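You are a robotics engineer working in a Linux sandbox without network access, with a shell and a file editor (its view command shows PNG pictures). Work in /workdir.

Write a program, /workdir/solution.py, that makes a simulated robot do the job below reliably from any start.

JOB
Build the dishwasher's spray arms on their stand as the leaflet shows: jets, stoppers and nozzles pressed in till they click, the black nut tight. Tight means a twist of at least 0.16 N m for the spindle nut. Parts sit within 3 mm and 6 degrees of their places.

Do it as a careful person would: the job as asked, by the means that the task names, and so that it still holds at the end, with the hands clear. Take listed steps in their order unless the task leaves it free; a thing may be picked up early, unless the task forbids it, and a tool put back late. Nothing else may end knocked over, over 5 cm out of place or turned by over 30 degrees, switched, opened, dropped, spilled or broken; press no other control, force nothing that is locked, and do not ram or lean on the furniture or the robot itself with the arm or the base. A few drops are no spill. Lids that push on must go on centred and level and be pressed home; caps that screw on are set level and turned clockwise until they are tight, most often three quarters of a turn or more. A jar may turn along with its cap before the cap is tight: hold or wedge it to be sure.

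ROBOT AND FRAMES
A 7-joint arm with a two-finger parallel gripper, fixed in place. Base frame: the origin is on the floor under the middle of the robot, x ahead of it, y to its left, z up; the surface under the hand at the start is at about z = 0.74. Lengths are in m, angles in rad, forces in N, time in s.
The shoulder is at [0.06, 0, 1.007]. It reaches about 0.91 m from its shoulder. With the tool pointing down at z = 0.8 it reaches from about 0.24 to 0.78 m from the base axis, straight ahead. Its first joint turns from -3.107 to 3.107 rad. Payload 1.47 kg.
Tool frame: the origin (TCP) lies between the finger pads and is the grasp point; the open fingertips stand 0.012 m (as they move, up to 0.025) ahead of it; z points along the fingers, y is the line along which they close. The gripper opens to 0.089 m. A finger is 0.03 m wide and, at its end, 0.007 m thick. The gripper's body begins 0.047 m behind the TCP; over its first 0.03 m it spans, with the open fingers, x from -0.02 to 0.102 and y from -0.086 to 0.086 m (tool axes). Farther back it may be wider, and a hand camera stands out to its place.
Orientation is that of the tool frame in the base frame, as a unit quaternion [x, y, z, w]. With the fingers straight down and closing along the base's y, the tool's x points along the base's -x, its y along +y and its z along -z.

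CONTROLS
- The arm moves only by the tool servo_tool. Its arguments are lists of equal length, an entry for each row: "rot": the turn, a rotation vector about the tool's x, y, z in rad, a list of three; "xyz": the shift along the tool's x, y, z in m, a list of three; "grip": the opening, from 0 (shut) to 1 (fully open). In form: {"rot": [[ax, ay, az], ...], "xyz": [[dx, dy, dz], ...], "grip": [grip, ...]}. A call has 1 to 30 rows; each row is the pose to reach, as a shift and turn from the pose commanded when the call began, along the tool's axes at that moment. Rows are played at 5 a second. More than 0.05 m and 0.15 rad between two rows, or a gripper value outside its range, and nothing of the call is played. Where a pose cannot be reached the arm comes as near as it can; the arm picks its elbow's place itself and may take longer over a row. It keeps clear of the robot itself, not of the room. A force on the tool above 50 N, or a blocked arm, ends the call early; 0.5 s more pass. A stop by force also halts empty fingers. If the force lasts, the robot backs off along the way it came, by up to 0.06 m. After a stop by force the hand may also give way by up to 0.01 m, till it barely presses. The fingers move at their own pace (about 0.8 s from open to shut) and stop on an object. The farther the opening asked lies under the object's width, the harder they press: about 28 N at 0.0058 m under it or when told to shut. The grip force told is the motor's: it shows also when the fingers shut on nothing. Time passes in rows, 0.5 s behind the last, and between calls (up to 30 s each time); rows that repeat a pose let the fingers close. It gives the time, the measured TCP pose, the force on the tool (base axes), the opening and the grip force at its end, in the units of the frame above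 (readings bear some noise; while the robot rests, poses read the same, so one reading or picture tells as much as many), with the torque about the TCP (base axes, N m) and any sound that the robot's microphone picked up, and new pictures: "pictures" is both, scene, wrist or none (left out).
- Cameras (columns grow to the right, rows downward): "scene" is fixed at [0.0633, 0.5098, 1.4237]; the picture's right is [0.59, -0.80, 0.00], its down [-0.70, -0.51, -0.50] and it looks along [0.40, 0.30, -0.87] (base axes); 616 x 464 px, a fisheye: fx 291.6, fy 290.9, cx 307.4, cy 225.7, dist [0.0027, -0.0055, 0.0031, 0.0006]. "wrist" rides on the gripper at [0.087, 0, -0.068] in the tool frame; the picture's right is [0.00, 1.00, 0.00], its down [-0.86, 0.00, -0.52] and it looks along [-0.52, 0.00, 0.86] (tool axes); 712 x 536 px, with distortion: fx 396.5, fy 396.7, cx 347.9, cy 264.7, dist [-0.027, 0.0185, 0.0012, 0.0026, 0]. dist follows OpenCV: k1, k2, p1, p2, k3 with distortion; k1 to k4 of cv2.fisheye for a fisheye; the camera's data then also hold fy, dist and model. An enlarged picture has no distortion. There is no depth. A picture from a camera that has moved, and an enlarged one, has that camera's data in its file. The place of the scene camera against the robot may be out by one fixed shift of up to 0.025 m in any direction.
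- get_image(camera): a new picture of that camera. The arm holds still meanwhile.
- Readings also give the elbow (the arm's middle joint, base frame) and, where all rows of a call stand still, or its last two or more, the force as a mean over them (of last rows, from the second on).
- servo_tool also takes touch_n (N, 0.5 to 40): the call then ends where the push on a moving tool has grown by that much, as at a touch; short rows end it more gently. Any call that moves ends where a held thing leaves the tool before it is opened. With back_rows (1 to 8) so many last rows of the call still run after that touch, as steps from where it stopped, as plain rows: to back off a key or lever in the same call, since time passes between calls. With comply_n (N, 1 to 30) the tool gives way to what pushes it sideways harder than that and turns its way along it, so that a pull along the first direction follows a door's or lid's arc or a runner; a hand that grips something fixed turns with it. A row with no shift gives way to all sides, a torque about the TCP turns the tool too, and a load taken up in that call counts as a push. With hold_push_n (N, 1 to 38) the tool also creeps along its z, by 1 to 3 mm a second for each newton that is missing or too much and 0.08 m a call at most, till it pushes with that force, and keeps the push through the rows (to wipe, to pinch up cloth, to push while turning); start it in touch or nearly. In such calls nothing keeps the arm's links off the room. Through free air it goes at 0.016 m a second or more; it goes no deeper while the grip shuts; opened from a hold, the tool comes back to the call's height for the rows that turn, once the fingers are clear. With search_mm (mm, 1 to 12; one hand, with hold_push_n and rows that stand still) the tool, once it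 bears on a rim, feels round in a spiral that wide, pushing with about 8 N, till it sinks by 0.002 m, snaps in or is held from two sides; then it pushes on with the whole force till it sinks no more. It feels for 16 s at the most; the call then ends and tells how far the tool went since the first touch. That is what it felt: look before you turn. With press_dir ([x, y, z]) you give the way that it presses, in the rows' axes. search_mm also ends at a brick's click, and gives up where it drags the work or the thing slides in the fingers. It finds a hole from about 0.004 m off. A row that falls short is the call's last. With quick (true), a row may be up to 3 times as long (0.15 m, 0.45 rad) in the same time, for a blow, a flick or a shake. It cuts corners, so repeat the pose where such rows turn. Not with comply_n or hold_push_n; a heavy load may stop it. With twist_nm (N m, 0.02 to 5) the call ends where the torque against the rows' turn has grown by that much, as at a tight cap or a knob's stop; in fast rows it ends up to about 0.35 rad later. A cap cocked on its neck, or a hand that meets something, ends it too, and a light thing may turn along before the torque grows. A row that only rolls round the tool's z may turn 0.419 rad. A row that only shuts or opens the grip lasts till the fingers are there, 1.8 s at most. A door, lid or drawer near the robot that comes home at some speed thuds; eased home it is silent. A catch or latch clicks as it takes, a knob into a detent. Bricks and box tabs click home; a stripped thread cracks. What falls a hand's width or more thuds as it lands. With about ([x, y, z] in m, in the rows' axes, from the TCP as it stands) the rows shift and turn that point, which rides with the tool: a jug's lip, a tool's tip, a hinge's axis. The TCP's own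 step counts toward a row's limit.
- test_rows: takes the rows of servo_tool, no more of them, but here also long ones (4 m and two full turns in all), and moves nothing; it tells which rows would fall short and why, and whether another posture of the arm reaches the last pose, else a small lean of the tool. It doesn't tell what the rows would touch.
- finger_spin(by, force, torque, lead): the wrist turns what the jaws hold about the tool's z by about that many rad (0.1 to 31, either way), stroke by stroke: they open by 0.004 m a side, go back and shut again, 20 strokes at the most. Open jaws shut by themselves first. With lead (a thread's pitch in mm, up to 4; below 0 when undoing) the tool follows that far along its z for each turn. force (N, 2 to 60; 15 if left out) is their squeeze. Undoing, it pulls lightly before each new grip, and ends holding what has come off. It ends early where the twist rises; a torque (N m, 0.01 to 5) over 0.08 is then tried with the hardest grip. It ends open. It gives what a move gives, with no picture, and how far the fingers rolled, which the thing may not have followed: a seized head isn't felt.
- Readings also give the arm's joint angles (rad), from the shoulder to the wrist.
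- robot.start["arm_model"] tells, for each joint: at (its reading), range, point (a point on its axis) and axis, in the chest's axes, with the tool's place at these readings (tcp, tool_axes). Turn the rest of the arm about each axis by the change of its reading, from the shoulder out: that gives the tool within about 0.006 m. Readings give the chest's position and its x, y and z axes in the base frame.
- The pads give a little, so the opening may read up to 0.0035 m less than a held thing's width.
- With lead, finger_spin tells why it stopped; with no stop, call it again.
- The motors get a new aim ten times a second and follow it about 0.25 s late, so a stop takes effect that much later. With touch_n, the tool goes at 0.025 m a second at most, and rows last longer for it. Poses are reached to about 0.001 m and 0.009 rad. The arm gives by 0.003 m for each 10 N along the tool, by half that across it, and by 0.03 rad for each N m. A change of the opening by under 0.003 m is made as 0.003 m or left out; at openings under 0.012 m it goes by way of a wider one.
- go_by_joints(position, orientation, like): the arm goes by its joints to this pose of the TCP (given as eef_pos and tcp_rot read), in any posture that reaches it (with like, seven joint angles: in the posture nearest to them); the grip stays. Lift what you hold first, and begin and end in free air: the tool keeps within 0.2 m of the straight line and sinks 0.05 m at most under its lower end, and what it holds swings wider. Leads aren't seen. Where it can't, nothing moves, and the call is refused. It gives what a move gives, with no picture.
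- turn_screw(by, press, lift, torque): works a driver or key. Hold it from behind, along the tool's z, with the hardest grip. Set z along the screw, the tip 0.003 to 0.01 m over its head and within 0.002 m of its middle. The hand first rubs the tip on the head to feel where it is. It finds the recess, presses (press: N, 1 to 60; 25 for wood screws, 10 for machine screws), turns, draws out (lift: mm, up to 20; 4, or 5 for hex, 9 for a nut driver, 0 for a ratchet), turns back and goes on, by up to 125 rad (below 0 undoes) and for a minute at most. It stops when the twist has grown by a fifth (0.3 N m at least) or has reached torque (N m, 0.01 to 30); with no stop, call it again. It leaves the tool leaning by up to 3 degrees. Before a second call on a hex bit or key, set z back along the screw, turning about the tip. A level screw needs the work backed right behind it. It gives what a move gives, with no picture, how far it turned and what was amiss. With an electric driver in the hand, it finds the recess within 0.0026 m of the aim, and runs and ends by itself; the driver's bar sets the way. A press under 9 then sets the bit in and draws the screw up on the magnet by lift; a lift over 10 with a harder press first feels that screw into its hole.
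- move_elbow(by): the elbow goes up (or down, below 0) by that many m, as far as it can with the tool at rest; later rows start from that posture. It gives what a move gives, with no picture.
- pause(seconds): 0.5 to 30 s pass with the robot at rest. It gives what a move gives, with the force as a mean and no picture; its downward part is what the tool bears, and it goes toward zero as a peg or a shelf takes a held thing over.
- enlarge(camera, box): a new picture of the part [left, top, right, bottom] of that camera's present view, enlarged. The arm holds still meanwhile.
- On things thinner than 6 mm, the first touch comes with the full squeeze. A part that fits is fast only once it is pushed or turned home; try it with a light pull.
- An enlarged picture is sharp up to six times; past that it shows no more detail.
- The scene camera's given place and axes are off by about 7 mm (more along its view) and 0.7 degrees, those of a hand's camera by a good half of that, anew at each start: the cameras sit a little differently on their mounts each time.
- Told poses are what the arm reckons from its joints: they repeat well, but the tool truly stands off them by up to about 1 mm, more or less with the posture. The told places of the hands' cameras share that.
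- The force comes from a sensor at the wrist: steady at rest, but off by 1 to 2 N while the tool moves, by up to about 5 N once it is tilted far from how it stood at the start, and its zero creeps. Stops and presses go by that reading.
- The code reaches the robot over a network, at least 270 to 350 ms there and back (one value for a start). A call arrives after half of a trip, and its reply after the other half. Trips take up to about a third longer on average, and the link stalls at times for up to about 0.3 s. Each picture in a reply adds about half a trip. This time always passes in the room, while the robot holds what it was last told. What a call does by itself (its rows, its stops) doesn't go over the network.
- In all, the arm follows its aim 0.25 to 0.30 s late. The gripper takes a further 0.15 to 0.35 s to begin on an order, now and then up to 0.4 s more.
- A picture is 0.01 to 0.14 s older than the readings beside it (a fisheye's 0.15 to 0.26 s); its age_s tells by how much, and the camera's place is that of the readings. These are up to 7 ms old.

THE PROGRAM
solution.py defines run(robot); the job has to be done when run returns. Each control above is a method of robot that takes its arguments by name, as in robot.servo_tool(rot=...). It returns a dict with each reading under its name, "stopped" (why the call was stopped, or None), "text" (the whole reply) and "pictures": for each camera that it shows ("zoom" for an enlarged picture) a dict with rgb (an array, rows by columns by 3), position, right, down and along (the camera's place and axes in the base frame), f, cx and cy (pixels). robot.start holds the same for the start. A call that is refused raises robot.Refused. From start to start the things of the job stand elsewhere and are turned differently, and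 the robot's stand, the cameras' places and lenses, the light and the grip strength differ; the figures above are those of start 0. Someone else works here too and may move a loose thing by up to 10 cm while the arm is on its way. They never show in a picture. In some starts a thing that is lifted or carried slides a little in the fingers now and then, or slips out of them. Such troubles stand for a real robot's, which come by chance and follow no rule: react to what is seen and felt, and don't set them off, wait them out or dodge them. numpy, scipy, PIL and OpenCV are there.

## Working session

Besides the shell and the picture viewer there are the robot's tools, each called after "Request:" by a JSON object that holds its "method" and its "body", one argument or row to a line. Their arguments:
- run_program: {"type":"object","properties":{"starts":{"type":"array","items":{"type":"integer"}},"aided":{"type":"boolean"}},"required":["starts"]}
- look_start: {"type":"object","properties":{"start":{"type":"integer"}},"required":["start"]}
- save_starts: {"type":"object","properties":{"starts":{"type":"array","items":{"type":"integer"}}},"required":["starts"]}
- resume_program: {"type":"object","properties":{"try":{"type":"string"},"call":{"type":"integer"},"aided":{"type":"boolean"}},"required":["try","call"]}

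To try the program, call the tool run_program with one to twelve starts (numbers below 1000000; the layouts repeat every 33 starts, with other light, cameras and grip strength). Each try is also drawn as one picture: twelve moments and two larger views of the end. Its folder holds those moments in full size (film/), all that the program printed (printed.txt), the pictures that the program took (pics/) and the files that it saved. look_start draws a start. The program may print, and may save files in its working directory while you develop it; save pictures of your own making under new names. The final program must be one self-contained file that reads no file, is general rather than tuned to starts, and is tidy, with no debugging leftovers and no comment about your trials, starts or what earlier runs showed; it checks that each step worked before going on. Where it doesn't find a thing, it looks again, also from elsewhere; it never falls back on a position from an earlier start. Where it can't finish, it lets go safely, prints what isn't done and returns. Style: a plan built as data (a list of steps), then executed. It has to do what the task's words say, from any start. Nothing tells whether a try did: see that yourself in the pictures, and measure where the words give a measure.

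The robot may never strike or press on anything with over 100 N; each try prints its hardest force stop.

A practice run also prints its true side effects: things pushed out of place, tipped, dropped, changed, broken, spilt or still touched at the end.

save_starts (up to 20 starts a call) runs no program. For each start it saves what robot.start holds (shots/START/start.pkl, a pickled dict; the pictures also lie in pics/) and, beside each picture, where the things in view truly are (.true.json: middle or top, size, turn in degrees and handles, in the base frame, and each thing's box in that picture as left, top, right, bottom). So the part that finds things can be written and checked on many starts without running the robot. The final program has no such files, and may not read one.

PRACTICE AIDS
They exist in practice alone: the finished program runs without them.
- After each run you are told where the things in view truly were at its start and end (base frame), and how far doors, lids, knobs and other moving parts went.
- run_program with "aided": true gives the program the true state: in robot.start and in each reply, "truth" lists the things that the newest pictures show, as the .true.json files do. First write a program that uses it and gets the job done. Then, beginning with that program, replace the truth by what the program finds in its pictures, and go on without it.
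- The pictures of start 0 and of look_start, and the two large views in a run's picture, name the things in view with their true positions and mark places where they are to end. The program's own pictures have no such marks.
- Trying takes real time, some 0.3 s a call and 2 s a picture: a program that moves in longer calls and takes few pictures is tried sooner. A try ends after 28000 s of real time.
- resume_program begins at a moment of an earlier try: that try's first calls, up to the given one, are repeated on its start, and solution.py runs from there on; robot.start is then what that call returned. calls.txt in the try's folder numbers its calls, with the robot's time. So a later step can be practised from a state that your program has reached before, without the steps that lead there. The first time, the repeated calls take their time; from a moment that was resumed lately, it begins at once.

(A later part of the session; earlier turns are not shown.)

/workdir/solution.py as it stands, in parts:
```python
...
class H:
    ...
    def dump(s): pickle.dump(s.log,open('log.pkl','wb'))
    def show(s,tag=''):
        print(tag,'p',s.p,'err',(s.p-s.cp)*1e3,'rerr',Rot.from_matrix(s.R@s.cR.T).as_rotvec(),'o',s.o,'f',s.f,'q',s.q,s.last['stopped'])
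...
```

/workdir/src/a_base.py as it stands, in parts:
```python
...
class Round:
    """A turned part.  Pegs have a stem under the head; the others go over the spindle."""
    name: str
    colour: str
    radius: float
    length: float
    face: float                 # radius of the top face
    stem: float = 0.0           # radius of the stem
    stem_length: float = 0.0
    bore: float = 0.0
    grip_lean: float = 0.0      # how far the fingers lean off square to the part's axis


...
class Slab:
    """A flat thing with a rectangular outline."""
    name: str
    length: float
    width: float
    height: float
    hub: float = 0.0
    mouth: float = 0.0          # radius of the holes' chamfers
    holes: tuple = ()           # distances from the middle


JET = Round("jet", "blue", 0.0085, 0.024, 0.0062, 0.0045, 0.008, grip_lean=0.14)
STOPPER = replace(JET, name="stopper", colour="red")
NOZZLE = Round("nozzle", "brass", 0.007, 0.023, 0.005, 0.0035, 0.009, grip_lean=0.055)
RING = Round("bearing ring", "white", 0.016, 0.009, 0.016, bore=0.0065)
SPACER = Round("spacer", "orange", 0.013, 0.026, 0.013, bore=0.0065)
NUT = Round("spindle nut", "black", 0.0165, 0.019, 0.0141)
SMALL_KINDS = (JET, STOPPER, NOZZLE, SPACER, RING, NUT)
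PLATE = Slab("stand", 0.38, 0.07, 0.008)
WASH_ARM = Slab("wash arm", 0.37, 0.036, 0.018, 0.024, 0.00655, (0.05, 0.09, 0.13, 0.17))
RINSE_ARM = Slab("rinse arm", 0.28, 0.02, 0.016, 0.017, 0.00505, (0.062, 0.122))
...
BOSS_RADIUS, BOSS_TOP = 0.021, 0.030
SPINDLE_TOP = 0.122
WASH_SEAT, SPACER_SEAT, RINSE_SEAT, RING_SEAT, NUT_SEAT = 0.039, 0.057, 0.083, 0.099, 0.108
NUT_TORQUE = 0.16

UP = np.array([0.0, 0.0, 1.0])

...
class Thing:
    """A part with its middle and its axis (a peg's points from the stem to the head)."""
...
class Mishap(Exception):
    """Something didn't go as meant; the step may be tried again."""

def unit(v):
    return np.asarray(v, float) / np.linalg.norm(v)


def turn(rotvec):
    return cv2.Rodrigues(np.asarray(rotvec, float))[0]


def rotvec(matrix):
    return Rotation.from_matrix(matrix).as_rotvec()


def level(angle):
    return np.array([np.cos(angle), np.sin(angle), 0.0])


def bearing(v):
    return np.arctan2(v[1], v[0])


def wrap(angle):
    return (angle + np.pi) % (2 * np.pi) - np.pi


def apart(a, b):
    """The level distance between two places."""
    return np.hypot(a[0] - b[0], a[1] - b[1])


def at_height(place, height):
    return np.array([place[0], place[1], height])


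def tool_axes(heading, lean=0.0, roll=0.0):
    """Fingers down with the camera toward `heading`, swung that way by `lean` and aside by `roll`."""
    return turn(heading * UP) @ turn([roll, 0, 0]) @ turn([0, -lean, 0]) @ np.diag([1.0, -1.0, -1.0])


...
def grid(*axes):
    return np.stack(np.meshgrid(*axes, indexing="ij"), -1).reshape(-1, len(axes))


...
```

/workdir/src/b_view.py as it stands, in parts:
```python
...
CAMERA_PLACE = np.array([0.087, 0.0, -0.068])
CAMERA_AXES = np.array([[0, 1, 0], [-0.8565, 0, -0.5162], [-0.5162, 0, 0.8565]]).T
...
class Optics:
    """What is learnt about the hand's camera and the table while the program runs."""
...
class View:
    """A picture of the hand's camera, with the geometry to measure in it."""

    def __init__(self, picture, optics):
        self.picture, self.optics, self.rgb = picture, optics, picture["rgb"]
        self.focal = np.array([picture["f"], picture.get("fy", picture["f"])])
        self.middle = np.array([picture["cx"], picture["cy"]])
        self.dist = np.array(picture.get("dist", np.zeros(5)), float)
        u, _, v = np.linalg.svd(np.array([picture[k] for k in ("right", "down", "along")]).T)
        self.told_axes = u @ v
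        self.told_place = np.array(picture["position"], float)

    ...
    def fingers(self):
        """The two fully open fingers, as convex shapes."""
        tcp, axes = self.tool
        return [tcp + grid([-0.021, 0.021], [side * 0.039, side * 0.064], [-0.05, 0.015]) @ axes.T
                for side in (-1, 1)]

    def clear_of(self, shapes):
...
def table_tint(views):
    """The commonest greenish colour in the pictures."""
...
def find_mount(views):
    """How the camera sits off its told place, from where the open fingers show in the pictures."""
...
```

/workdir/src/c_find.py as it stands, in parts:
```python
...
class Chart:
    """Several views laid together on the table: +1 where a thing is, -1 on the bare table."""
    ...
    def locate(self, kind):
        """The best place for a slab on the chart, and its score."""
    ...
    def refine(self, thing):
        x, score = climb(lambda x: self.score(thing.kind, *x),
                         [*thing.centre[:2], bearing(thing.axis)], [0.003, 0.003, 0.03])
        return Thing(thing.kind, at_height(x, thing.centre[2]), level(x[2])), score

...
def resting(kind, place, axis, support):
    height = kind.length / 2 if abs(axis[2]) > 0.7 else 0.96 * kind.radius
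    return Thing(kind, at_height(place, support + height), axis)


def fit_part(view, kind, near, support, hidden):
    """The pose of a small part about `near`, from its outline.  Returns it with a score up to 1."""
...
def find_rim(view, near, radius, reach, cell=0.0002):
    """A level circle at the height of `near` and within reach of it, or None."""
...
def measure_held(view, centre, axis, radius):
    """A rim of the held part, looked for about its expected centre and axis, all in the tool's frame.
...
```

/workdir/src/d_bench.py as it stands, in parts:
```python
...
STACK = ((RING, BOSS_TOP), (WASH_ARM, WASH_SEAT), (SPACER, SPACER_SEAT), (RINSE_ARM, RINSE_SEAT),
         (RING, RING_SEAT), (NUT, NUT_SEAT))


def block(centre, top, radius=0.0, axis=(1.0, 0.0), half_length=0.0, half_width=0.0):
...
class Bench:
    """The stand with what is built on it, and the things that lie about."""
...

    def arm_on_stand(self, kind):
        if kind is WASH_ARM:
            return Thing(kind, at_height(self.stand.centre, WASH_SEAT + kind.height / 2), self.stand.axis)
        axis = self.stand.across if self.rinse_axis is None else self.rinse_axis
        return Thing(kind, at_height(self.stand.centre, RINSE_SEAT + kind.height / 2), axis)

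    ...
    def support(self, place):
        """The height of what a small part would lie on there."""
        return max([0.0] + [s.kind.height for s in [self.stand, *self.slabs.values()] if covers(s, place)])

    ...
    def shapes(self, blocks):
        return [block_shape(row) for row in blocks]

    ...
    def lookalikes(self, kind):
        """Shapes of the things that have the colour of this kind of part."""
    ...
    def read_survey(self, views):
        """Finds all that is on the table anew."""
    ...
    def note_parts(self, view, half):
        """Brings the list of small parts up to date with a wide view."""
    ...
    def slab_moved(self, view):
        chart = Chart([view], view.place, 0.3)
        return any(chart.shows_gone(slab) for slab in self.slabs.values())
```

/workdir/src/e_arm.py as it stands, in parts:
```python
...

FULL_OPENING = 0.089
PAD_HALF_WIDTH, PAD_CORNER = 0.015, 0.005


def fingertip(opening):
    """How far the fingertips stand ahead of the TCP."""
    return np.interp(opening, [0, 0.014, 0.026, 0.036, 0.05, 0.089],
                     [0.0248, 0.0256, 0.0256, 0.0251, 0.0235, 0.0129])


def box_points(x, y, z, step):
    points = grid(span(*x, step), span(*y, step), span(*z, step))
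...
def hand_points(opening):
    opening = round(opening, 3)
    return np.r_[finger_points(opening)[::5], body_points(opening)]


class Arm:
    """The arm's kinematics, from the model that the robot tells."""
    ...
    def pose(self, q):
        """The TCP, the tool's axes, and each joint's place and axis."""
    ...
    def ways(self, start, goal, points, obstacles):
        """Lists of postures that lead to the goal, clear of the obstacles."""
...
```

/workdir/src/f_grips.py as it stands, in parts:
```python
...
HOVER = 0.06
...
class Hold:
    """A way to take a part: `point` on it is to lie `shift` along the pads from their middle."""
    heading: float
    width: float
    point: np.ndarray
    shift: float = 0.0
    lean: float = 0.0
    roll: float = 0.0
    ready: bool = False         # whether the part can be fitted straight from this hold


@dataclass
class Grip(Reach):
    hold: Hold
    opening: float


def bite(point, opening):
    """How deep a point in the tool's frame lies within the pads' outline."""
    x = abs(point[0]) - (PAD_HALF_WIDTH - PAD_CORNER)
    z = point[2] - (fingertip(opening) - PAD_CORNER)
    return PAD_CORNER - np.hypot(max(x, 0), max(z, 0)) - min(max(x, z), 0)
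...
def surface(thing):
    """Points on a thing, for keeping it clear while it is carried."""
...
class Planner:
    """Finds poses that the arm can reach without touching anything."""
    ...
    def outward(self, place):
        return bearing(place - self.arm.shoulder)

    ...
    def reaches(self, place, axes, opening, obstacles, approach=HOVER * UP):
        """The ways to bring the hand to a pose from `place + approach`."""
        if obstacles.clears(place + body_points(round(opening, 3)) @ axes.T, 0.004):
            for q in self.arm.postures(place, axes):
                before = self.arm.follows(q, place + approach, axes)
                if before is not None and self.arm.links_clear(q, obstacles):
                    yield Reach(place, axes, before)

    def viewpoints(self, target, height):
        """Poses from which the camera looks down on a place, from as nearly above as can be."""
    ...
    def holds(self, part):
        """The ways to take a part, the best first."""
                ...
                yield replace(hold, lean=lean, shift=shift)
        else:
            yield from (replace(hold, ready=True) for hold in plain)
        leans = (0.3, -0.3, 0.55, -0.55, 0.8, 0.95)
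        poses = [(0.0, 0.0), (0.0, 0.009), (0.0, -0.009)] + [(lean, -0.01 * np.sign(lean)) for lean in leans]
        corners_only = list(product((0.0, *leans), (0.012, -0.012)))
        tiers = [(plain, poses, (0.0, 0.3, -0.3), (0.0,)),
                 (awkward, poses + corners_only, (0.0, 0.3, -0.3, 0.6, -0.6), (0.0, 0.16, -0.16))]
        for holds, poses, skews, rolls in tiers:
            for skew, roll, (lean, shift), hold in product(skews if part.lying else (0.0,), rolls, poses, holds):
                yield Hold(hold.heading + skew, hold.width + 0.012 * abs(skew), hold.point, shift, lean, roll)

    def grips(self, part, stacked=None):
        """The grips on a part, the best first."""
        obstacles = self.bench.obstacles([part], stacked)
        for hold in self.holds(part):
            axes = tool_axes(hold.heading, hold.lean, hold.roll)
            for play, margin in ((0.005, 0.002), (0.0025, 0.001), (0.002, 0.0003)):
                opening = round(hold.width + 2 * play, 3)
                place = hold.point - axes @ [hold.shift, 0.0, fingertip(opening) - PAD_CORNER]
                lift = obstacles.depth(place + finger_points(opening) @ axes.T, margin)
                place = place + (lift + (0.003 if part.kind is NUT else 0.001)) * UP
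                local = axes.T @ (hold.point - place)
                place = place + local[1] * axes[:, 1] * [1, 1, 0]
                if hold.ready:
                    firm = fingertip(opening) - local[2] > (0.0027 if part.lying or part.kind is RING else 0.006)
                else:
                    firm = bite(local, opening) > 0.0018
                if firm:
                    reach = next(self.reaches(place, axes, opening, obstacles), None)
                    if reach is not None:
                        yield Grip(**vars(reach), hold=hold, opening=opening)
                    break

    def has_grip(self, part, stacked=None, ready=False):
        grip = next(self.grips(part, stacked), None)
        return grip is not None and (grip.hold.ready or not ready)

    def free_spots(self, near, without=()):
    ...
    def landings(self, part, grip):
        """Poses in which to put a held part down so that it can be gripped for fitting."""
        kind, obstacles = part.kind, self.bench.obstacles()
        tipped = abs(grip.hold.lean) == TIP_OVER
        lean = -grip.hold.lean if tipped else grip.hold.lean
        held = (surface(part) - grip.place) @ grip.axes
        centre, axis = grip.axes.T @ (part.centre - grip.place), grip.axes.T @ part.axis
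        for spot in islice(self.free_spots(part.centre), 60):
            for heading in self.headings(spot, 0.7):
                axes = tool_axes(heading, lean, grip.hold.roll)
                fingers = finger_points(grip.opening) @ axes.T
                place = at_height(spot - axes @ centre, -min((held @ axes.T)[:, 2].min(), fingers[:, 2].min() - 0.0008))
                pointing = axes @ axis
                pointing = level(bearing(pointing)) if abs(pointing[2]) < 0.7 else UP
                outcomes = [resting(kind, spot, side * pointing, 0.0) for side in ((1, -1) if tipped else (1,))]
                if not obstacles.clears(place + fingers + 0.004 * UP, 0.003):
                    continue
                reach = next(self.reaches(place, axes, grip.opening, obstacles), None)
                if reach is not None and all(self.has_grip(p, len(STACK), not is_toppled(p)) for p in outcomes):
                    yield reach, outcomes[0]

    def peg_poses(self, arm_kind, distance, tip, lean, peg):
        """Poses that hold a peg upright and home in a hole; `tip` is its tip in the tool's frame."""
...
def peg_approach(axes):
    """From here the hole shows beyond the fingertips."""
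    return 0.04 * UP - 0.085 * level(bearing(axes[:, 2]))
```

```bash
cd /workdir/src; cat > g_hand.py <<'E'


# ---------------------------------------------------------------------------------------------
# Moving and looking
# ---------------------------------------------------------------------------------------------

GIVE = 0.0003                   # how far the arm gives for each newton


@dataclass
class Held:
    """A part in the fingers.  Its middle, axis and surface are in the tool's frame."""
    part: Thing                 # as it lay
    grip: Grip
    centre: np.ndarray
    axis: np.ndarray
    points: np.ndarray

    @property
    def half(self):
        """From the middle to the top."""
        return self.axis * thickness(self.part.kind) / 2

    @property
    def upright_lean(self):
        """The lean of the tool at which the part stands upright."""
        return np.arctan2(self.axis[0], -self.axis[2])


class Hand:
    """The robot's controls, in terms of places and of the tool's axes."""

    def __init__(self, robot, arm):
        self.robot, self.arm, self.optics = robot, arm, Optics()
        self.lens = robot.start["pictures"]["wrist"]
        self.asked, self.held, self.lost = FULL_OPENING, None, False
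        self.read(robot.start)
        self.aim, self.aim_axes = self.place, self.axes
        self.rest_force = self.force

    @property
    def origin(self):
        return self.optics.table_height * UP

    @property
    def push(self):
        """The force on the tool, less the one that it had in free air."""
        return self.force - self.rest_force

    def read(self, reply):
        self.place = np.array(reply["eef_pos"]) - self.origin
        self.axes = Rotation.from_quat(reply["tcp_rot"]).as_matrix()
        self.joints, self.opening = np.array(reply["joint angles"]), reply["opening"]
        self.force, self.torque = np.array(reply["wrist_force"]), np.array(reply["torque"])
        self.heard, self.stopped = str(reply.get("heard", "")), reply.get("stopped")

    def take_note(self, reply, may_stop=False):
        """Reads a move's reply.  Returns whether the move ended early, as it may."""
        self.read(reply)
        if self.stopped:
            self.aim, self.aim_axes = self.place - GIVE * self.push * UP, self.axes
        if self.held is not None and self.opening < 0.004:
            self.held, self.lost = None, True
            raise Mishap("the part slipped out of the fingers")
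        if self.stopped and (not may_stop or "limit" in self.stopped):
            raise Mishap(self.stopped)
        return bool(self.stopped)

    def move(self, place=None, axes=None, opening=None, step=0.03, rest=0, **feeling):
        """A straight move.  Returns whether what `feeling` asks for ended it early."""
        place = self.aim if place is None else place
        axes = self.aim_axes if axes is None else axes
        self.asked = self.asked if opening is None else min(opening, FULL_OPENING)
        shift, spin = self.aim_axes.T @ (place - self.aim), rotvec(self.aim_axes.T @ axes)
        count = np.ceil(max(np.linalg.norm(shift) / step, np.linalg.norm(spin) / 0.14, 1))
        shares = np.r_[np.linspace(0, 1, int(min(count, 30 - rest)) + 1)[1:], np.ones(rest)][:, None]
        reply = self.robot.servo_tool(rot=(shares * spin).tolist(), xyz=(shares * shift).tolist(),
                                      grip=[self.asked / FULL_OPENING] * len(shares), **feeling)
        self.aim, self.aim_axes = np.array(place), axes
        stopped = self.take_note(reply, bool(feeling))
        if "hold_push_n" in feeling:
            self.aim = self.place - GIVE * self.push * UP
        return stopped

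    def shift(self, by, **options):
        return self.move(self.aim + by, **options)

    def open_to(self, opening):
        self.held = None
        if abs(opening - self.asked) > 0.001:
            self.move(opening=opening)

    def tare(self):
        self.move(rest=2)
        self.rest_force = self.force

    def spin(self, **options):
        """Turns what is in the jaws stroke by stroke.  Returns whether the twist ended it."""
        self.held = None
        self.take_note(self.robot.finger_spin(**options), True)
        self.aim, self.aim_axes, self.asked = self.place, self.axes, self.opening
        return bool(self.stopped)

    def go(self, posture, obstacles):
        """Goes to a posture by the joints, round the obstacles.  Returns whether there was a way."""
        points = hand_points(self.opening)
        if self.held is not None:
            points = np.r_[points, self.held.points]
        for skipped in range(4):
            way = next(islice(self.arm.ways(self.joints, posture, points, obstacles), skipped, None), None)
            if way is None:
                break
            if all(self.go_by_joints(q) for q in way):
                return True
        return False

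    def go_by_joints(self, posture):
        place, axes = self.arm.pose(posture)[:2]
        try:
            reply = self.robot.go_by_joints(position=(place + self.origin).tolist(), like=posture.tolist(),
                                            orientation=Rotation.from_matrix(axes).as_quat().tolist())
        except self.robot.Refused:
            return False
        self.aim, self.aim_axes = place, axes
        self.take_note(reply)
        self.rest_force = self.force
        return True

    def picture(self):
        return View(self.robot.get_image(camera="wrist")["pictures"]["wrist"], self.optics, self.opening)

    def zoom(self, point, half):
        """An enlarged picture that reaches about `half` round a point."""
        ray = CAMERA_AXES.T @ (self.axes.T @ (point - self.place) - CAMERA_PLACE)
        size = np.array(self.lens["rgb"].shape[1::-1])
        reach = np.minimum(self.lens["f"] * half / ray[2] * size / size[1], size / 2)
        middle = self.lens["f"] * ray[:2] / ray[2] + [self.lens["cx"], self.lens["cy"]]
        middle = np.clip(middle, reach, size - reach)
        box = [int(edge) for edge in (*(middle - reach), *(middle + reach))]
        return View(self.robot.enlarge(camera="wrist", box=box)["pictures"]["zoom"], self.optics, self.opening)
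E
cat > h_job.py <<'E'


# ---------------------------------------------------------------------------------------------
# Fetching parts
# ---------------------------------------------------------------------------------------------

SURVEY_HEIGHT, LOOK_HEIGHT = 0.42, 0.26
SURVEY = ((-0.25, -0.12), (-0.33, 0.08), (0.0, 0.08), (0.33, 0.08), (0.25, -0.12))
WIDER_SURVEY = ((0.55, -0.15), (0.6, 0.1), (0.35, 0.3), (0.15, 0.0), (0.0, -0.2), (-0.15, 0.0),
                (-0.35, 0.3), (-0.6, 0.1), (-0.55, -0.15))


class Fetcher:
    """Finds the parts, and takes them up in a grip from which they can be fitted."""

    def __init__(self, robot):
        self.arm = Arm(robot.start)
        self.hand, self.bench = Hand(robot, self.arm), Bench(self.arm.shoulder)
        self.planner = Planner(self.arm, self.bench)

    def travel(self, reaches, what):
        """Goes to the first of the poses that there is a way to."""
        for reach in islice(reaches, 5):
            if self.hand.go(reach.posture, self.bench.obstacles()):
                return reach
        raise Mishap(f"there is no way to {what}")

    def look(self, target, height):
        self.travel(self.planner.viewpoints(target, height), "a point of view")
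        self.hand.open_to(FULL_OPENING)
        return self.hand.picture()

    def look_round(self, spots):
        """Views of spots that are given along and across the stand."""
        stand, views = self.bench.stand, []
        for along, across in spots:
            try:
                views.append(self.look(stand.centre + along * stand.axis + across * stand.across, SURVEY_HEIGHT))
            except Mishap:
                self.hand.shift(0.02 * UP)
        return views

    def find_stand(self):
        hand, shoulder, views = self.hand, self.arm.shoulder, []
        heading = self.planner.outward(hand.place)
        for swing in (0.0, 0.55, -0.55, 1.1, -1.1, -1.65):
            views.append(self.look(shoulder + 0.47 * level(heading + np.copysign(1, heading) * swing), 0.46))
            hand.optics.table_tint = table_tint(views)
            stand, score = Chart(views, shoulder, 0.9).locate(PLATE)
            if score > 0.7:
                break
        else:
            raise Mishap("the stand isn't to be seen")
        if stand.across @ (stand.centre - shoulder) < 0:
            stand.axis = -stand.axis
        self.bench.stand = stand
        views += self.look_round(SURVEY)
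        hand.optics.table_tint, hand.optics.mount = table_tint(views), find_mount(views)
        self.measure_stand()
        self.bench.read_survey(views)

    def measure_stand(self):
        bench = self.bench
        view = self.look(bench.stand.centre, 0.3)
        near, _ = Chart([view], bench.stand.centre, 0.25, cell=0.002).refine(bench.stand)
        stand = measure_stand(view, near)
        top = at_height(stand.centre, BOSS_TOP)
        boss = find_rim(self.hand.zoom(top, 0.04), top, BOSS_RADIUS, 0.01, 0.0004)
        if boss is None:
            raise Mishap("the stand's spindle isn't to be seen")
        bench.stand = Thing(PLATE, at_height(boss, PLATE.height / 2), stand.axis)

    def survey(self, wanted=None):
        """Looks over the whole table, and farther round if a wanted kind of part doesn't show."""
        views = self.look_round(SURVEY)
        self.bench.read_survey(views)
        if wanted is not None and not self.bench.loose(wanted):
            self.bench.read_survey(views + self.look_round(WIDER_SURVEY))
        self.hand.lost = False

    def find(self, kind):
        """The loose part of a kind that is easiest to take."""
        if not self.bench.loose(kind):
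            self.survey(kind)
        parts = self.bench.loose(kind)
        if not parts:
            raise Mishap(f"no {kind.name} is to be seen")
        return min(parts, key=lambda part: (not self.planner.has_grip(part, ready=True),
                                            apart(part.centre, self.bench.stand.centre)))

    def review(self, part):
        """The part and its neighbours as they lie now, from above."""
        bench = self.bench
        view = self.look(part.centre, 0.36 if isinstance(part.kind, Slab) else LOOK_HEIGHT)
        if bench.slab_moved(view):
            self.survey()
            raise Mishap("things have been moved")
        bench.note_parts(view, 0.22)
        if isinstance(part.kind, Slab):
            bench.slabs[part.kind] = Chart([view], part.centre, 0.25, cell=0.002).refine(part)[0]
        now = min(bench.loose(part.kind), key=lambda other: apart(other.centre, part.centre), default=None)
        if now is None or apart(now.centre, part.centre) > 0.12:
            raise Mishap(f"the {part.kind.name} isn't where it was")
        return now

    def refit(self, part):
        """Measures the part from close above it."""
        bench, kind = self.bench, part.kind
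        view = self.hand.zoom(part.centre, 0.04)
        if isinstance(kind, Round):
            fitted, score = fit_part(view, kind, part.centre, bench.support(part.centre), bench.lookalikes(kind))
            if score < 0.55:
                bench.remove(part)
                raise Mishap(f"the {kind.name} isn't where it was")
            part.centre, part.axis, part.seen_from = fitted.centre, fitted.axis, fitted.seen_from
        if isinstance(kind, Slab) or not (kind.stem or part.lying):
            half = thickness(kind) / 2 * UP
            top = find_rim(view, part.centre + half, kind.face, 0.012 if isinstance(kind, Slab) else 0.002)
            if top is not None:
                part.centre = top - half
            elif isinstance(kind, Slab):
                bench.remove(part)
                raise Mishap(f"the {kind.name} isn't where it was")

    def hover_over(self, part):
        """Brings the open fingers over the part.  Returns the grip that they are set for."""
        hand = self.hand
        for _ in range(3):
            first = next(self.planner.grips(part), None)
            if first is None:
                break
            hand.open_to(first.opening)
            came_by = self.travel(self.planner.grips(part), f"the {part.kind.name}")
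            self.refit(part)
            for grip in islice(self.planner.grips(part), 12):
                if (grip.hold.ready >= came_by.hold.ready and np.abs(grip.posture - came_by.posture).max() < 0.3
                        and np.linalg.norm(rotvec(grip.axes.T @ came_by.axes)) < 0.3):
                    hand.move(grip.place + HOVER * UP, grip.axes, grip.opening)
                    return grip
        raise Mishap(f"the fingers find no room at the {part.kind.name}")

    def pick_up(self, part):
        hand, kind = self.hand, part.kind
        grip = self.hover_over(part)
        if hand.move(grip.place, touch_n=4):
            if hand.place[2] > grip.place[2] + 0.0025:
                raise Mishap(f"the fingers met something beside the {kind.name}")
            hand.move(at_height(hand.aim, hand.place[2] + 0.001))
        hand.move(opening=0.0)
        if hand.opening < 0.004 or (grip.hold.ready and not -0.004 < hand.opening - grip.hold.width < 0.003):
            hand.open_to(grip.opening)
            raise Mishap(f"the fingers missed the {kind.name}")
        place, in_plane = at_height(grip.place, hand.aim[2]), np.array([1, 0, 1])
        axis = UP if isinstance(kind, Slab) else part.axis
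        hand.held = Held(part, grip, (part.centre - place) @ grip.axes * in_plane,
                         unit(axis @ grip.axes * in_plane + [1e-9, 0, 0]), (surface(part) - place) @ grip.axes)
        self.bench.remove(part)
        hand.shift(HOVER * UP, step=0.015)

    def put_down(self):
        """Lays the held part on a free spot, where it is easy to take."""
        hand, held = self.hand, self.hand.held
        landing = self.travel(self.planner.landings(held.part, held.grip), "a free spot")
        hand.move(landing.place + 0.02 * UP)
        hand.move(landing.place - 0.001 * UP, touch_n=2.5)
        hand.move(at_height(hand.aim, hand.place[2] + 0.0005))
        hand.open_to(max(held.grip.opening, hand.opening + 0.008))
        self.bench.add(landing.outcome)
        hand.shift(HOVER * UP, step=0.015)
        return landing.outcome

    def make_room(self, part):
        """Puts away the nearest neighbour of a part that the fingers can't get at."""
        others = [other for other in self.bench.parts
                  if other is not part and apart(other.centre, part.centre) < 0.08]
        for other in sorted(others, key=lambda other: apart(other.centre, part.centre)):
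            if self.planner.has_grip(other):
                self.pick_up(other)
                self.put_down()
                return

    def take(self, kind):
        part = self.find(kind)
        for _ in range(4):
            part = self.review(part)
            if not self.planner.has_grip(part):
                self.make_room(part)
            self.pick_up(part)
            if self.hand.held.grip.hold.ready:
                return self.hand.held
            part = self.put_down()
        raise Mishap(f"the {kind.name} can't be gripped for fitting")

    def clear_stand(self):
        """Moves the parts that the spray arms would cover."""
        for _ in range(len(self.bench.parts)):
            covered = [part for part in self.bench.parts if apart(part.centre, self.bench.stand.centre) < 0.27
                       and not self.planner.has_grip(part, STACKED_BEFORE[part.kind], easy=True)]
            covered = [part for part in covered if self.planner.has_grip(part)]
            if not covered:
                return
            self.pick_up(self.review(min(covered, key=lambda part: not self.planner.has_grip(part, easy=True))))
            self.put_down()

    def recover(self):
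        """Gets clear after a mishap, with empty fingers."""
        hand = self.hand
        hand.shift(np.clip(0.17 - hand.place[2], 0.0, HOVER) * UP, step=0.015)
        if hand.held is not None:
            self.put_down()
        if hand.lost:
            self.survey()


# ---------------------------------------------------------------------------------------------
# Fitting parts
# ---------------------------------------------------------------------------------------------


class Builder(Fetcher):
    """Fits the parts to the stand."""

    def check_held(self, view=None):
        """Brings the held part's place in the fingers up to date."""
        hand, held = self.hand, self.hand.held
        top, kind = held.centre + held.half, held.part.kind
        view = view or hand.zoom(hand.place + hand.axes @ top, kind.face + 0.014)
        found = measure_held(view, top, held.axis, kind.face)
        if found is None:
            raise Mishap(f"the {kind.name} doesn't sit right in the fingers")
        top, axis = found
        if np.arccos(min(axis @ held.axis, 1.0)) > 0.08:
            held.axis = unit(axis * [1, 0, 1])
        held.centre = top - held.half

    def lower(self, height, force=5):
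        """Lowers the held part's foot to a height, giving way to the sides.  Returns how far above it it stops."""
        hand, held = self.hand, self.hand.held
        for _ in range(5):
            foot = hand.aim + hand.aim_axes @ (held.centre - held.half)
            if not hand.shift((height - 0.002 - foot[2]) * UP, step=0.004, touch_n=force):
                break
            hand.move(rest=2)
            aside = hand.push * [1, 1, 0]
            if np.linalg.norm(aside) < 1.0 or hand.place[2] - hand.aim[2] + foot[2] < height:
                break
            hand.shift(GIVE * aside)
        return (hand.place + hand.axes @ (held.centre - held.half))[2] - height

    def over_spindle(self, kind, seat):
        """Takes a part and holds it upright just over the spindle.  Returns the height to lower it to."""
        hand, bench = self.hand, self.bench
        held = self.take(kind)
        reach = self.travel(self.planner.spindle_poses(kind, held.centre - held.half, seat), "the spindle")
        self.check_held()
        axes = reach.axes @ turn([0, held.upright_lean, 0])
        foot = axes @ (held.centre - held.half)
        hand.move(at_height(bench.stand.centre, SPINDLE_TOP + 0.006) - foot, axes)
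        hand.tare()
        return max(seat, self.planner.lowest_over_spindle(kind) + foot[2])

    def stack(self, kind, seat):
        hand = self.hand
        height = self.over_spindle(kind, seat)
        if self.lower(height) > 0.0025:
            hand.move(at_height(hand.aim, hand.aim[2] + SPINDLE_TOP + 0.02 - height), step=0.01)
            raise Mishap(f"the {kind.name} doesn't go down the spindle")
        hand.move(at_height(hand.aim, hand.place[2]))
        hand.open_to(hand.opening + 0.012)
        self.bench.stacked += 1
        hand.move(at_height(hand.aim, SPINDLE_TOP + 0.06), step=0.015)

    def screw_on_nut(self):
        hand, bench = self.hand, self.bench
        self.over_spindle(NUT, NUT_SEAT)
        if not 0.005 < self.lower(NUT_SEAT, 4) < 0.012:
            raise Mishap("the nut doesn't sit on the thread")
        bench.stacked += 1
        hand.move(at_height(hand.aim, hand.place[2]))
        hand.open_to(0.046)
        hand.move(at_height(bench.stand.centre, hand.aim[2]), tool_axes(bearing(hand.axes[:, 0])))

    def tighten_nut(self):
        hand = self.hand
        for _ in range(5):
            if hand.spin(by=14, force=15, torque=0.25, lead=1.5):
                break
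        hand.move(opening=0.0, rest=2)
        free = hand.torque[2]
        twist = 0.0
        for _ in range(25):
            hand.move(axes=hand.aim_axes @ turn([0, 0, 0.012]), rest=2)
            twist = hand.torque[2] - free
            if twist > NUT_TORQUE + 0.08:
                break
        hand.open_to(0.05)
        hand.shift(HOVER * UP, step=0.015)
        if twist < NUT_TORQUE + 0.08:
            raise Mishap("the nut isn't tight")

    def aim_peg(self, reach, arm_kind, distance):
        """Holds the peg over its hole.  Returns where the tool is when the tip is in the hole's mouth."""
        hand, bench, held = self.hand, self.bench, self.hand.held
        hole = bench.hole(arm_kind, distance)
        far = hand.zoom(hole, 0.03)
        hole = find_rim(far, hole, arm_kind.mouth, 0.004 if arm_kind is WASH_ARM else 0.014)
        if hole is None:
            raise Mishap("the hole isn't to be seen")
        self.check_held()
        axes = tool_axes(bearing(reach.axes[:, 2]), held.upright_lean)
        hand.move(hole + 0.015 * UP - axes @ (held.centre - held.half), axes)
        near = hand.zoom(hole + 0.018 * UP, 0.022)
        hole = find_rim(near, hole, arm_kind.mouth, 0.003)
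        if hole is None:
            raise Mishap("the hole isn't to be seen")
        self.check_held(near)
        tcp, axes = near.tool
        return hand.aim + hole - (tcp + axes @ (held.centre - held.half))

    def press(self, mouth, arm_kind, force):
        """Pushes the held peg into its hole.  Returns whether it clicked."""
        hand, peg = self.hand, self.hand.held.part.kind
        rocking = 0.0 if arm_kind is WASH_ARM else 0.012
        hand.move(mouth + 0.006 * UP)
        hand.tare()
        hand.move(mouth - (0.004 if arm_kind is WASH_ARM else 0.009) * UP, rest=2)
        while "snap" not in hand.heard:
            if hand.push[2] > force or mouth[2] - hand.place[2] > peg.stem_length + rocking + 0.004:
                return False
            hand.shift(GIVE * hand.push * [1, 1, 0] - 0.0015 * UP, rest=2)
        return True

    def fit_peg(self, peg, arm_kind, distance):
        hand, bench = self.hand, self.bench
        held = self.take(peg)
        poses = self.planner.peg_poses(arm_kind, distance, held.centre - held.half, held.upright_lean, peg)
        reach = self.travel(poses, "the hole")
        for force in (20, 23, 26):
            mouth = self.aim_peg(reach, arm_kind, distance)
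            if self.press(mouth, arm_kind, force):
                break
            hand.move(at_height(hand.aim, mouth[2] + 0.015), step=0.003)
            hand.move(reach.place + peg_approach(reach.axes), reach.axes)
        else:
            raise Mishap(f"the {peg.name} doesn't click in")
        bench.filled.add((arm_kind, distance))
        hand.move(at_height(hand.aim, mouth[2] - peg.stem_length), step=0.003, rest=2)
        hand.shift(GIVE * hand.push)
        hand.open_to(2 * peg.radius + 0.006)
        hand.shift(0.03 * UP, step=0.01)
        hand.shift(peg_approach(reach.axes) - 0.01 * UP)


# ---------------------------------------------------------------------------------------------
# The plan
# ---------------------------------------------------------------------------------------------


@dataclass(frozen=True)
class Step:
    name: str
    action: object
    arguments: tuple = ()


def make_plan():
    def stacking(index):
        kind, seat = STACK[index]
        return Step(f"put the {kind.name} over the spindle", Builder.stack, (kind, seat))

    def pegs(peg, arm, distances):
        return [Step(f"press a {peg.name} into the {arm.name} at {side * distance:+.3f} m",
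                     Builder.fit_peg, (peg, arm, side * distance))
                for distance in distances for side in (-1, 1)]

    return [Step("find the stand and the parts", Builder.find_stand),
            Step("clear the stand", Builder.clear_stand),
            stacking(0), stacking(1),
            *pegs(JET, WASH_ARM, WASH_ARM.holes[:-1]),
            *pegs(STOPPER, WASH_ARM, WASH_ARM.holes[-1:]),
            stacking(2), stacking(3), stacking(4),
            Step("set the nut on the spindle", Builder.screw_on_nut),
            Step("tighten the nut", Builder.tighten_nut),
            *pegs(NOZZLE, RINSE_ARM, RINSE_ARM.holes)]


def attempt(builder, step, tries=5):
    """Does a step, trying again after a mishap.  Returns whether it is done."""
    for count in range(tries + 1):
        try:
            if count:
                builder.recover()
            if count < tries:
                step.action(builder, *step.arguments)
                return True
        except (Mishap, builder.hand.robot.Refused) as mishap:
            print(f"{step.name}: {mishap}")
    return False


def run(robot):
    builder, plan = Builder(robot), make_plan()
    for index, step in enumerate(plan):
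        if not attempt(builder, step):
            print("Not done:", "; ".join(left.name for left in plan[index:]))
            return
    print("The spray arms are built.")
E
cd /workdir/dev; python3 - <<'E'
def sub(f,*pairs):
    s=open('../src/'+f).read()
    for a,b in zip(pairs[::2],pairs[1::2]):
        assert s.count(a)==1,(f,a,s.count(a))
        s=s.replace(a,b)
    open('../src/'+f,'w').write(s)
sub('a_base.py','''    holes: tuple = ()           # distances from the middle
''','''    holes: tuple = ()           # distances from the middle
    face: float = 0.007         # radius of the bore's rim
''','''def unit(v):''','''def thickness(kind):
    """A part's size along its bore or stem."""
    return kind.height if isinstance(kind, Slab) else kind.length


def unit(v):''')
sub('b_view.py','''    def __init__(self, picture, optics):
        self.picture, self.optics, self.rgb = picture, optics, picture["rgb"]
''','''    def __init__(self, picture, optics, opening=FULL_OPENING):
        self.picture, self.optics, self.opening, self.rgb = picture, optics, opening, picture["rgb"]
''','''        """The two fully open fingers, as convex shapes."""
        tcp, axes = self.tool
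        return [tcp + grid([-0.021, 0.021], [side * 0.039, side * 0.064], [-0.05, 0.015]) @ axes.T
                for side in (-1, 1)]
''','''        """The two fingers, as convex shapes."""
        tcp, axes = self.tool
        across = self.opening / 2 + np.array([-0.005, 0.02])
        return [tcp + grid([-0.021, 0.021], side * across, [-0.05, fingertip(self.opening) + 0.002]) @ axes.T
                for side in (-1, 1)]
''')
old='''FULL_OPENING = 0.089
PAD_HALF_WIDTH, PAD_CORNER = 0.015, 0.005
'''
ft='''def fingertip(opening):
    """How far the fingertips stand ahead of the TCP."""
    return np.interp(opening, [0, 0.014, 0.026, 0.036, 0.05, 0.089],
                     [0.0248, 0.0256, 0.0256, 0.0251, 0.0235, 0.0129])


'''
sub('e_arm.py',old+'\n\n'+ft,'\n')
sub('a_base.py','NUT_TORQUE = 0.16\n','NUT_TORQUE = 0.16\n\n'+old,'def unit(v):',ft+'def unit(v):')
sub('c_find.py','''    height = kind.length / 2 if abs(axis[2]) > 0.7 else 0.96 * kind.radius
''','''    """A part at rest on its support; a peg with its head up has its stem in a hole."""
    height = kind.length / 2 - kind.stem_length * (axis[2] > 0) if abs(axis[2]) > 0.7 else 0.96 * kind.radius
''')
sub('d_bench.py','''    def arm_on_stand(self, kind):''','''    def loose(self, kind):
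        return [thing for thing in [*self.slabs.values(), *self.parts] if thing.kind is kind]

    def add(self, thing):
        if isinstance(thing.kind, Slab):
            self.slabs[thing.kind] = thing
        else:
            self.parts.append(thing)

    def remove(self, thing):
        self.slabs.pop(thing.kind, None)
        self.parts = [part for part in self.parts if part is not thing]

    def arm_on_stand(self, kind):''','''         (RING, RING_SEAT), (NUT, NUT_SEAT))
''','''         (RING, RING_SEAT), (NUT, NUT_SEAT))
STACKED_BEFORE = {JET: 2, STOPPER: 2, SPACER: 2, RING: 4, NUT: 5, NOZZLE: 6}
''')
sub('f_grips.py','''    ready: bool = False         # whether the part can be fitted straight from this hold
''','''    ready: bool = False         # whether the part can be fitted straight from this hold
    easy: bool = True
''','''    hold: Hold
    opening: float
''','''    hold: Hold
    opening: float


@dataclass
class Landing(Reach):
    outcome: Thing              # how the part will lie
''','''        for holds, poses, skews, rolls in tiers:
''','''        for easy, (holds, poses, skews, rolls) in zip((True, False), tiers):
''','''                yield Hold(hold.heading + skew, hold.width + 0.012 * abs(skew), hold.point, shift, lean, roll)
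''','''                yield Hold(hold.heading + skew, hold.width + 0.012 * abs(skew), hold.point, shift, lean, roll,
                           easy=easy)
''','''    def grips(self, part, stacked=None):
        """The grips on a part, the best first."""
        obstacles = self.bench.obstacles([part], stacked)
        for hold in self.holds(part):
''','''    def grips(self, part, stacked=None, ready=False, easy=False):
        """The grips on a part, the best first, now or once `stacked` parts are on the spindle."""
        obstacles = self.bench.obstacles([part], stacked)
        for hold in self.holds(part):
            if hold.ready < ready or hold.easy < easy:
                return
''','''    def has_grip(self, part, stacked=None, ready=False):
        grip = next(self.grips(part, stacked), None)
        return grip is not None and (grip.hold.ready or not ready)
''','''    def has_grip(self, part, stacked=None, ready=False, easy=False):
        return next(self.grips(part, stacked, ready, easy), None) is not None
''','''                    yield reach, outcomes[0]
''','''                    yield Landing(**vars(reach), outcome=outcomes[0])

    def lowest_over_spindle(self, kind):
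        """How low the TCP may go with a part on the spindle, which passes between the fingers."""
        return 0.0 if isinstance(kind, Slab) else SPINDLE_TOP - 0.038

    def spindle_poses(self, kind, foot, seat):
        """Poses that hold a part on its seat; `foot` is the foot of its bore in the tool's frame."""
        bench = self.bench
        headings = self.headings(bench.stand.centre)
        if isinstance(kind, Slab):
            along = bearing(bench.stand.axis if kind is WASH_ARM else bench.stand.across)
            headings = sorted((along, along + np.pi), key=lambda heading: abs(wrap(heading - headings[0])))
        for heading in headings:
            axes = tool_axes(heading)
            place = at_height(bench.stand.centre, seat) - axes @ foot
            hover = place + (SPINDLE_TOP + 0.025 - seat) * UP
            place[2] = max(place[2], self.lowest_over_spindle(kind))
            yield from self.reaches(place, axes, 0.05, bench.obstacles(), hover - place)
''')
E
cat > sub.py <<'E'
def sub(f,*pairs):
    s=open('/workdir/src/'+f).read()
    for a,b in zip(pairs[::2],pairs[1::2]):
        assert s.count(a)==1,(f,a,s.count(a))
        s=s.replace(a,b)
    open('/workdir/src/'+f,'w').write(s)
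E
cat > log.py <<'E'
import pickle, time, traceback
np.set_printoptions(precision=4, suppress=True, linewidth=200)
_F=open('log.txt','w'); _N=[0]; _V=[]; _T0=time.time()
def L(*a): print(_N[0],*a,file=_F,flush=True)
def mm(v): return np.round(1000*np.asarray(v),1)
class _R:
    def __init__(s,r): s._r=r; s.start=r.start; s.Refused=r.Refused
    def __getattr__(s,n):
        f=getattr(s._r,n)
        def g(**k):
            _N[0]+=1
            try: r=f(**k)
            except s.Refused as e: L('REFUSED',n,str(e)[:200]); raise
            if r.get('heard') or r.get('stopped'): L('  ',n,r.get('heard'),(r.get('stopped') or '')[:70])
            return r
        return g
def _wrap(o,n,post):
    f=o[n] if isinstance(o,dict) else getattr(o,n)
    def g(*a,**k):
        r=f(*a,**k); post(r,*a,**k); return r
    if isinstance(o,dict): o[n]=g
    else: setattr(o,n,g)
def _pic(r,h,*a):
    r.n=_N[0]; p=dict(r.picture); p['rgb']=cv2.imencode('.jpg',p['rgb'][...,::-1],[1,96])[1]; _V.append((_N[0],p,r.opening))
_wrap(Hand,'picture',_pic); _wrap(Hand,'zoom',_pic)
def _mv(r,h,*a,**k):
    if k.get('rest') or k.get('touch_n') or 'opening' in k: L('    mv',mm(h.place),'d',mm(h.place-h.aim),'F',h.push.round(1),'T',h.torque,'o',mm(h.opening))
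_wrap(Hand,'move',_mv)
G=globals()
_wrap(G,'find_rim',lambda r,v,near,rad,*a:L('  rim',mm(rad),mm(near),None if r is None else mm(r-near)))
_wrap(G,'measure_held',lambda r,v,c,ax,rad:L('  held',mm(rad),mm(c),None if r is None else (mm(r[0]-c),(r[1]-ax).round(3))))
_wrap(Fetcher,'hover_over',lambda g,s,p:L(' grip',p.kind.name,mm(p.centre),p.axis.round(2),'ready',g.hold.ready,'lean',g.hold.lean,'roll',g.hold.roll,'shift',g.hold.shift,'op',g.opening))
_wrap(Fetcher,'put_down',lambda p,s:L(' put',p.kind.name,mm(p.centre)))
_wrap(Fetcher,'measure_stand',lambda p,s:L(' stand',mm(s.bench.stand.centre),np.degrees(bearing(s.bench.stand.axis)),'mount',s.hand.optics.mount))
_wrap(Bench,'read_survey',lambda r,b,v:L(' survey',[k.name for k in b.slabs],b.leaflet is not None,len(b.clutter),{k.name:len(b.loose(k)) for k in SMALL_KINDS}))
_refit=Fetcher.refit
def _rf(s,p):
    c,a=p.centre,p.axis; fp=G['fit_part']; sc=[]
    def w(*x): r=fp(*x); sc.append(round(float(r[1]),2)); return r
    G['fit_part']=w
    try: _refit(s,p)
    finally: G['fit_part']=fp; L('  refit',p.kind.name,mm(c),mm(p.centre-c),round(wrap(bearing(p.axis)-bearing(a)),2),sc)
Fetcher.refit=_rf
_attempt=attempt
def attempt(b,step,*a,**k):
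    G['_B']=b; L('STEP',step.name,'%.0fs'%(time.time()-_T0)); return _attempt(b,step,*a,**k)
_mi=Mishap.__init__
def _m(s,*a): _mi(s,*a); L('MISHAP',*a)
Mishap.__init__=_m
_run=run
def run(robot):
    try: _run(_R(robot))
    except Exception: traceback.print_exc(); traceback.print_exc(file=_F)
    L('END %.0fs'%(time.time()-_T0)); o=_B.hand.optics
    pickle.dump((_V,o.mount,o.table_tint),open('views.pkl','wb'))
E
python3 mk.py log.py; python3 -m pyflakes ../solution.py 2>&1 | head
```

```text
1969 lines
python3.13: No module named pyflakes
```

Request:
{"method": "run_program", "body": {
  "starts": [0]
}}

```text
start 0: the program ran to its end; ended at 259 s after 159 calls; force stops 0; side effects: none; picture: runs/029_start0/film.png
truly, at the start (base frame, m): bearing ring middle [0.57, 0.134, 0.744], turned 30.0 degrees; wash arm middle [0.553, 0.374, 0.749], turned 138.0 degrees; spacer middle [0.778, 0.053, 0.753], turned -165.0 degrees; rinse arm middle [0.358, 0.278, 0.748], turned -39.0 degrees; bearing ring middle [0.676, -0.085, 0.744], turned -159.0 degrees; wash jet middle [0.363, 0.656, 0.749], turned 111.0 degrees; wash jet middle [0.424, 0.636, 0.748], turned 148.0 degrees; wash jet middle [0.481, 0.358, 0.748], turned 26.0 degrees; wash jet middle [0.121, 0.415, 0.748], turned 146.0 degrees; wash jet middle [0.4, 0.37, 0.756], turned -100.0 degrees; wash jet middle [0.419, 0.544, 0.748], turned 75.0 degrees; flush stopper middle [0.208, 0.682, 0.748], turned -154.0 degrees; flush stopper middle [0.383, 0.452, 0.748], turned -178.0 degrees; rinse nozzle middle [0.721, -0.045, 0.747], turned 98.0 degrees; rinse nozzle middle [0.424, 0.099, 0.747], turned -21.0 degrees; rinse nozzle middle [0.73, 0.212, 0.747], turned -33.0 degrees
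truly, at the end (base frame, m): bearing ring middle [0.499, 0.119, 0.744], turned 90.0 degrees; wash arm middle [0.553, 0.374, 0.749], turned 138.0 degrees; spacer middle [0.778, 0.053, 0.753], turned -165.0 degrees; rinse arm middle [0.358, 0.278, 0.748], turned -39.0 degrees; wash jet middle [0.363, 0.656, 0.749], turned 111.0 degrees; wash jet middle [0.424, 0.636, 0.748], turned 148.0 degrees; wash jet middle [0.481, 0.358, 0.748], turned 26.0 degrees; wash jet middle [0.121, 0.415, 0.748], turned 146.0 degrees; wash jet middle [0.4, 0.165, 0.748], turned 75.0 degrees; wash jet middle [0.419, 0.544, 0.748], turned 75.0 degrees; flush stopper middle [0.208, 0.682, 0.748], turned -154.0 degrees; flush stopper middle [0.383, 0.452, 0.748], turned -178.0 degrees; rinse nozzle middle [0.424, 0.099, 0.747], turned -21.0 degrees; rinse nozzle middle [0.765, 0.121, 0.747], turned -88.0 degrees; spindle nut middle [0.621, 0.184, 0.75], turned -37.0 degrees; nozzle board middle [0.626, 0.06, 0.747], turned -45.0 degrees
put the bearing ring over the spindle: the bearing ring doesn't go down the spindle
put the bearing ring over the spindle: the bearing ring doesn't go down the spindle
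put the bearing ring over the spindle: the bearing ring doesn't go down the spindle
put the bearing ring over the spindle: the bearing ring doesn't go down the spindle
put the bearing ring over the spindle: the bearing ring doesn't go down the spindle
Not done: put the bearing ring over the spindle; put the wash arm over the spindle; press a jet into the wash arm at -0.050 m; press a jet into the wash arm at +0.050 m; press a jet into the wash arm at -0.090 m; press a jet into the wash arm at +0.090 m; press a jet into the wash arm at -0.130 m; press a jet into the wash arm at +0.130 m; press a stopper into the wash arm at -0.170 m; press a stopper into the wash arm at +0.170 m; put the spacer over the spindle; put the rinse arm over the spindle; put the bearing ring over the spindle; set the nut on the spindle; tighten the nut; press a nozzle into the rinse arm at -0.062 m; press a nozzle into the rinse arm at +0.062 m; press a nozzle into the rinse arm at -0.122 m; press a nozzle into the rinse arm at +0.122 m
```

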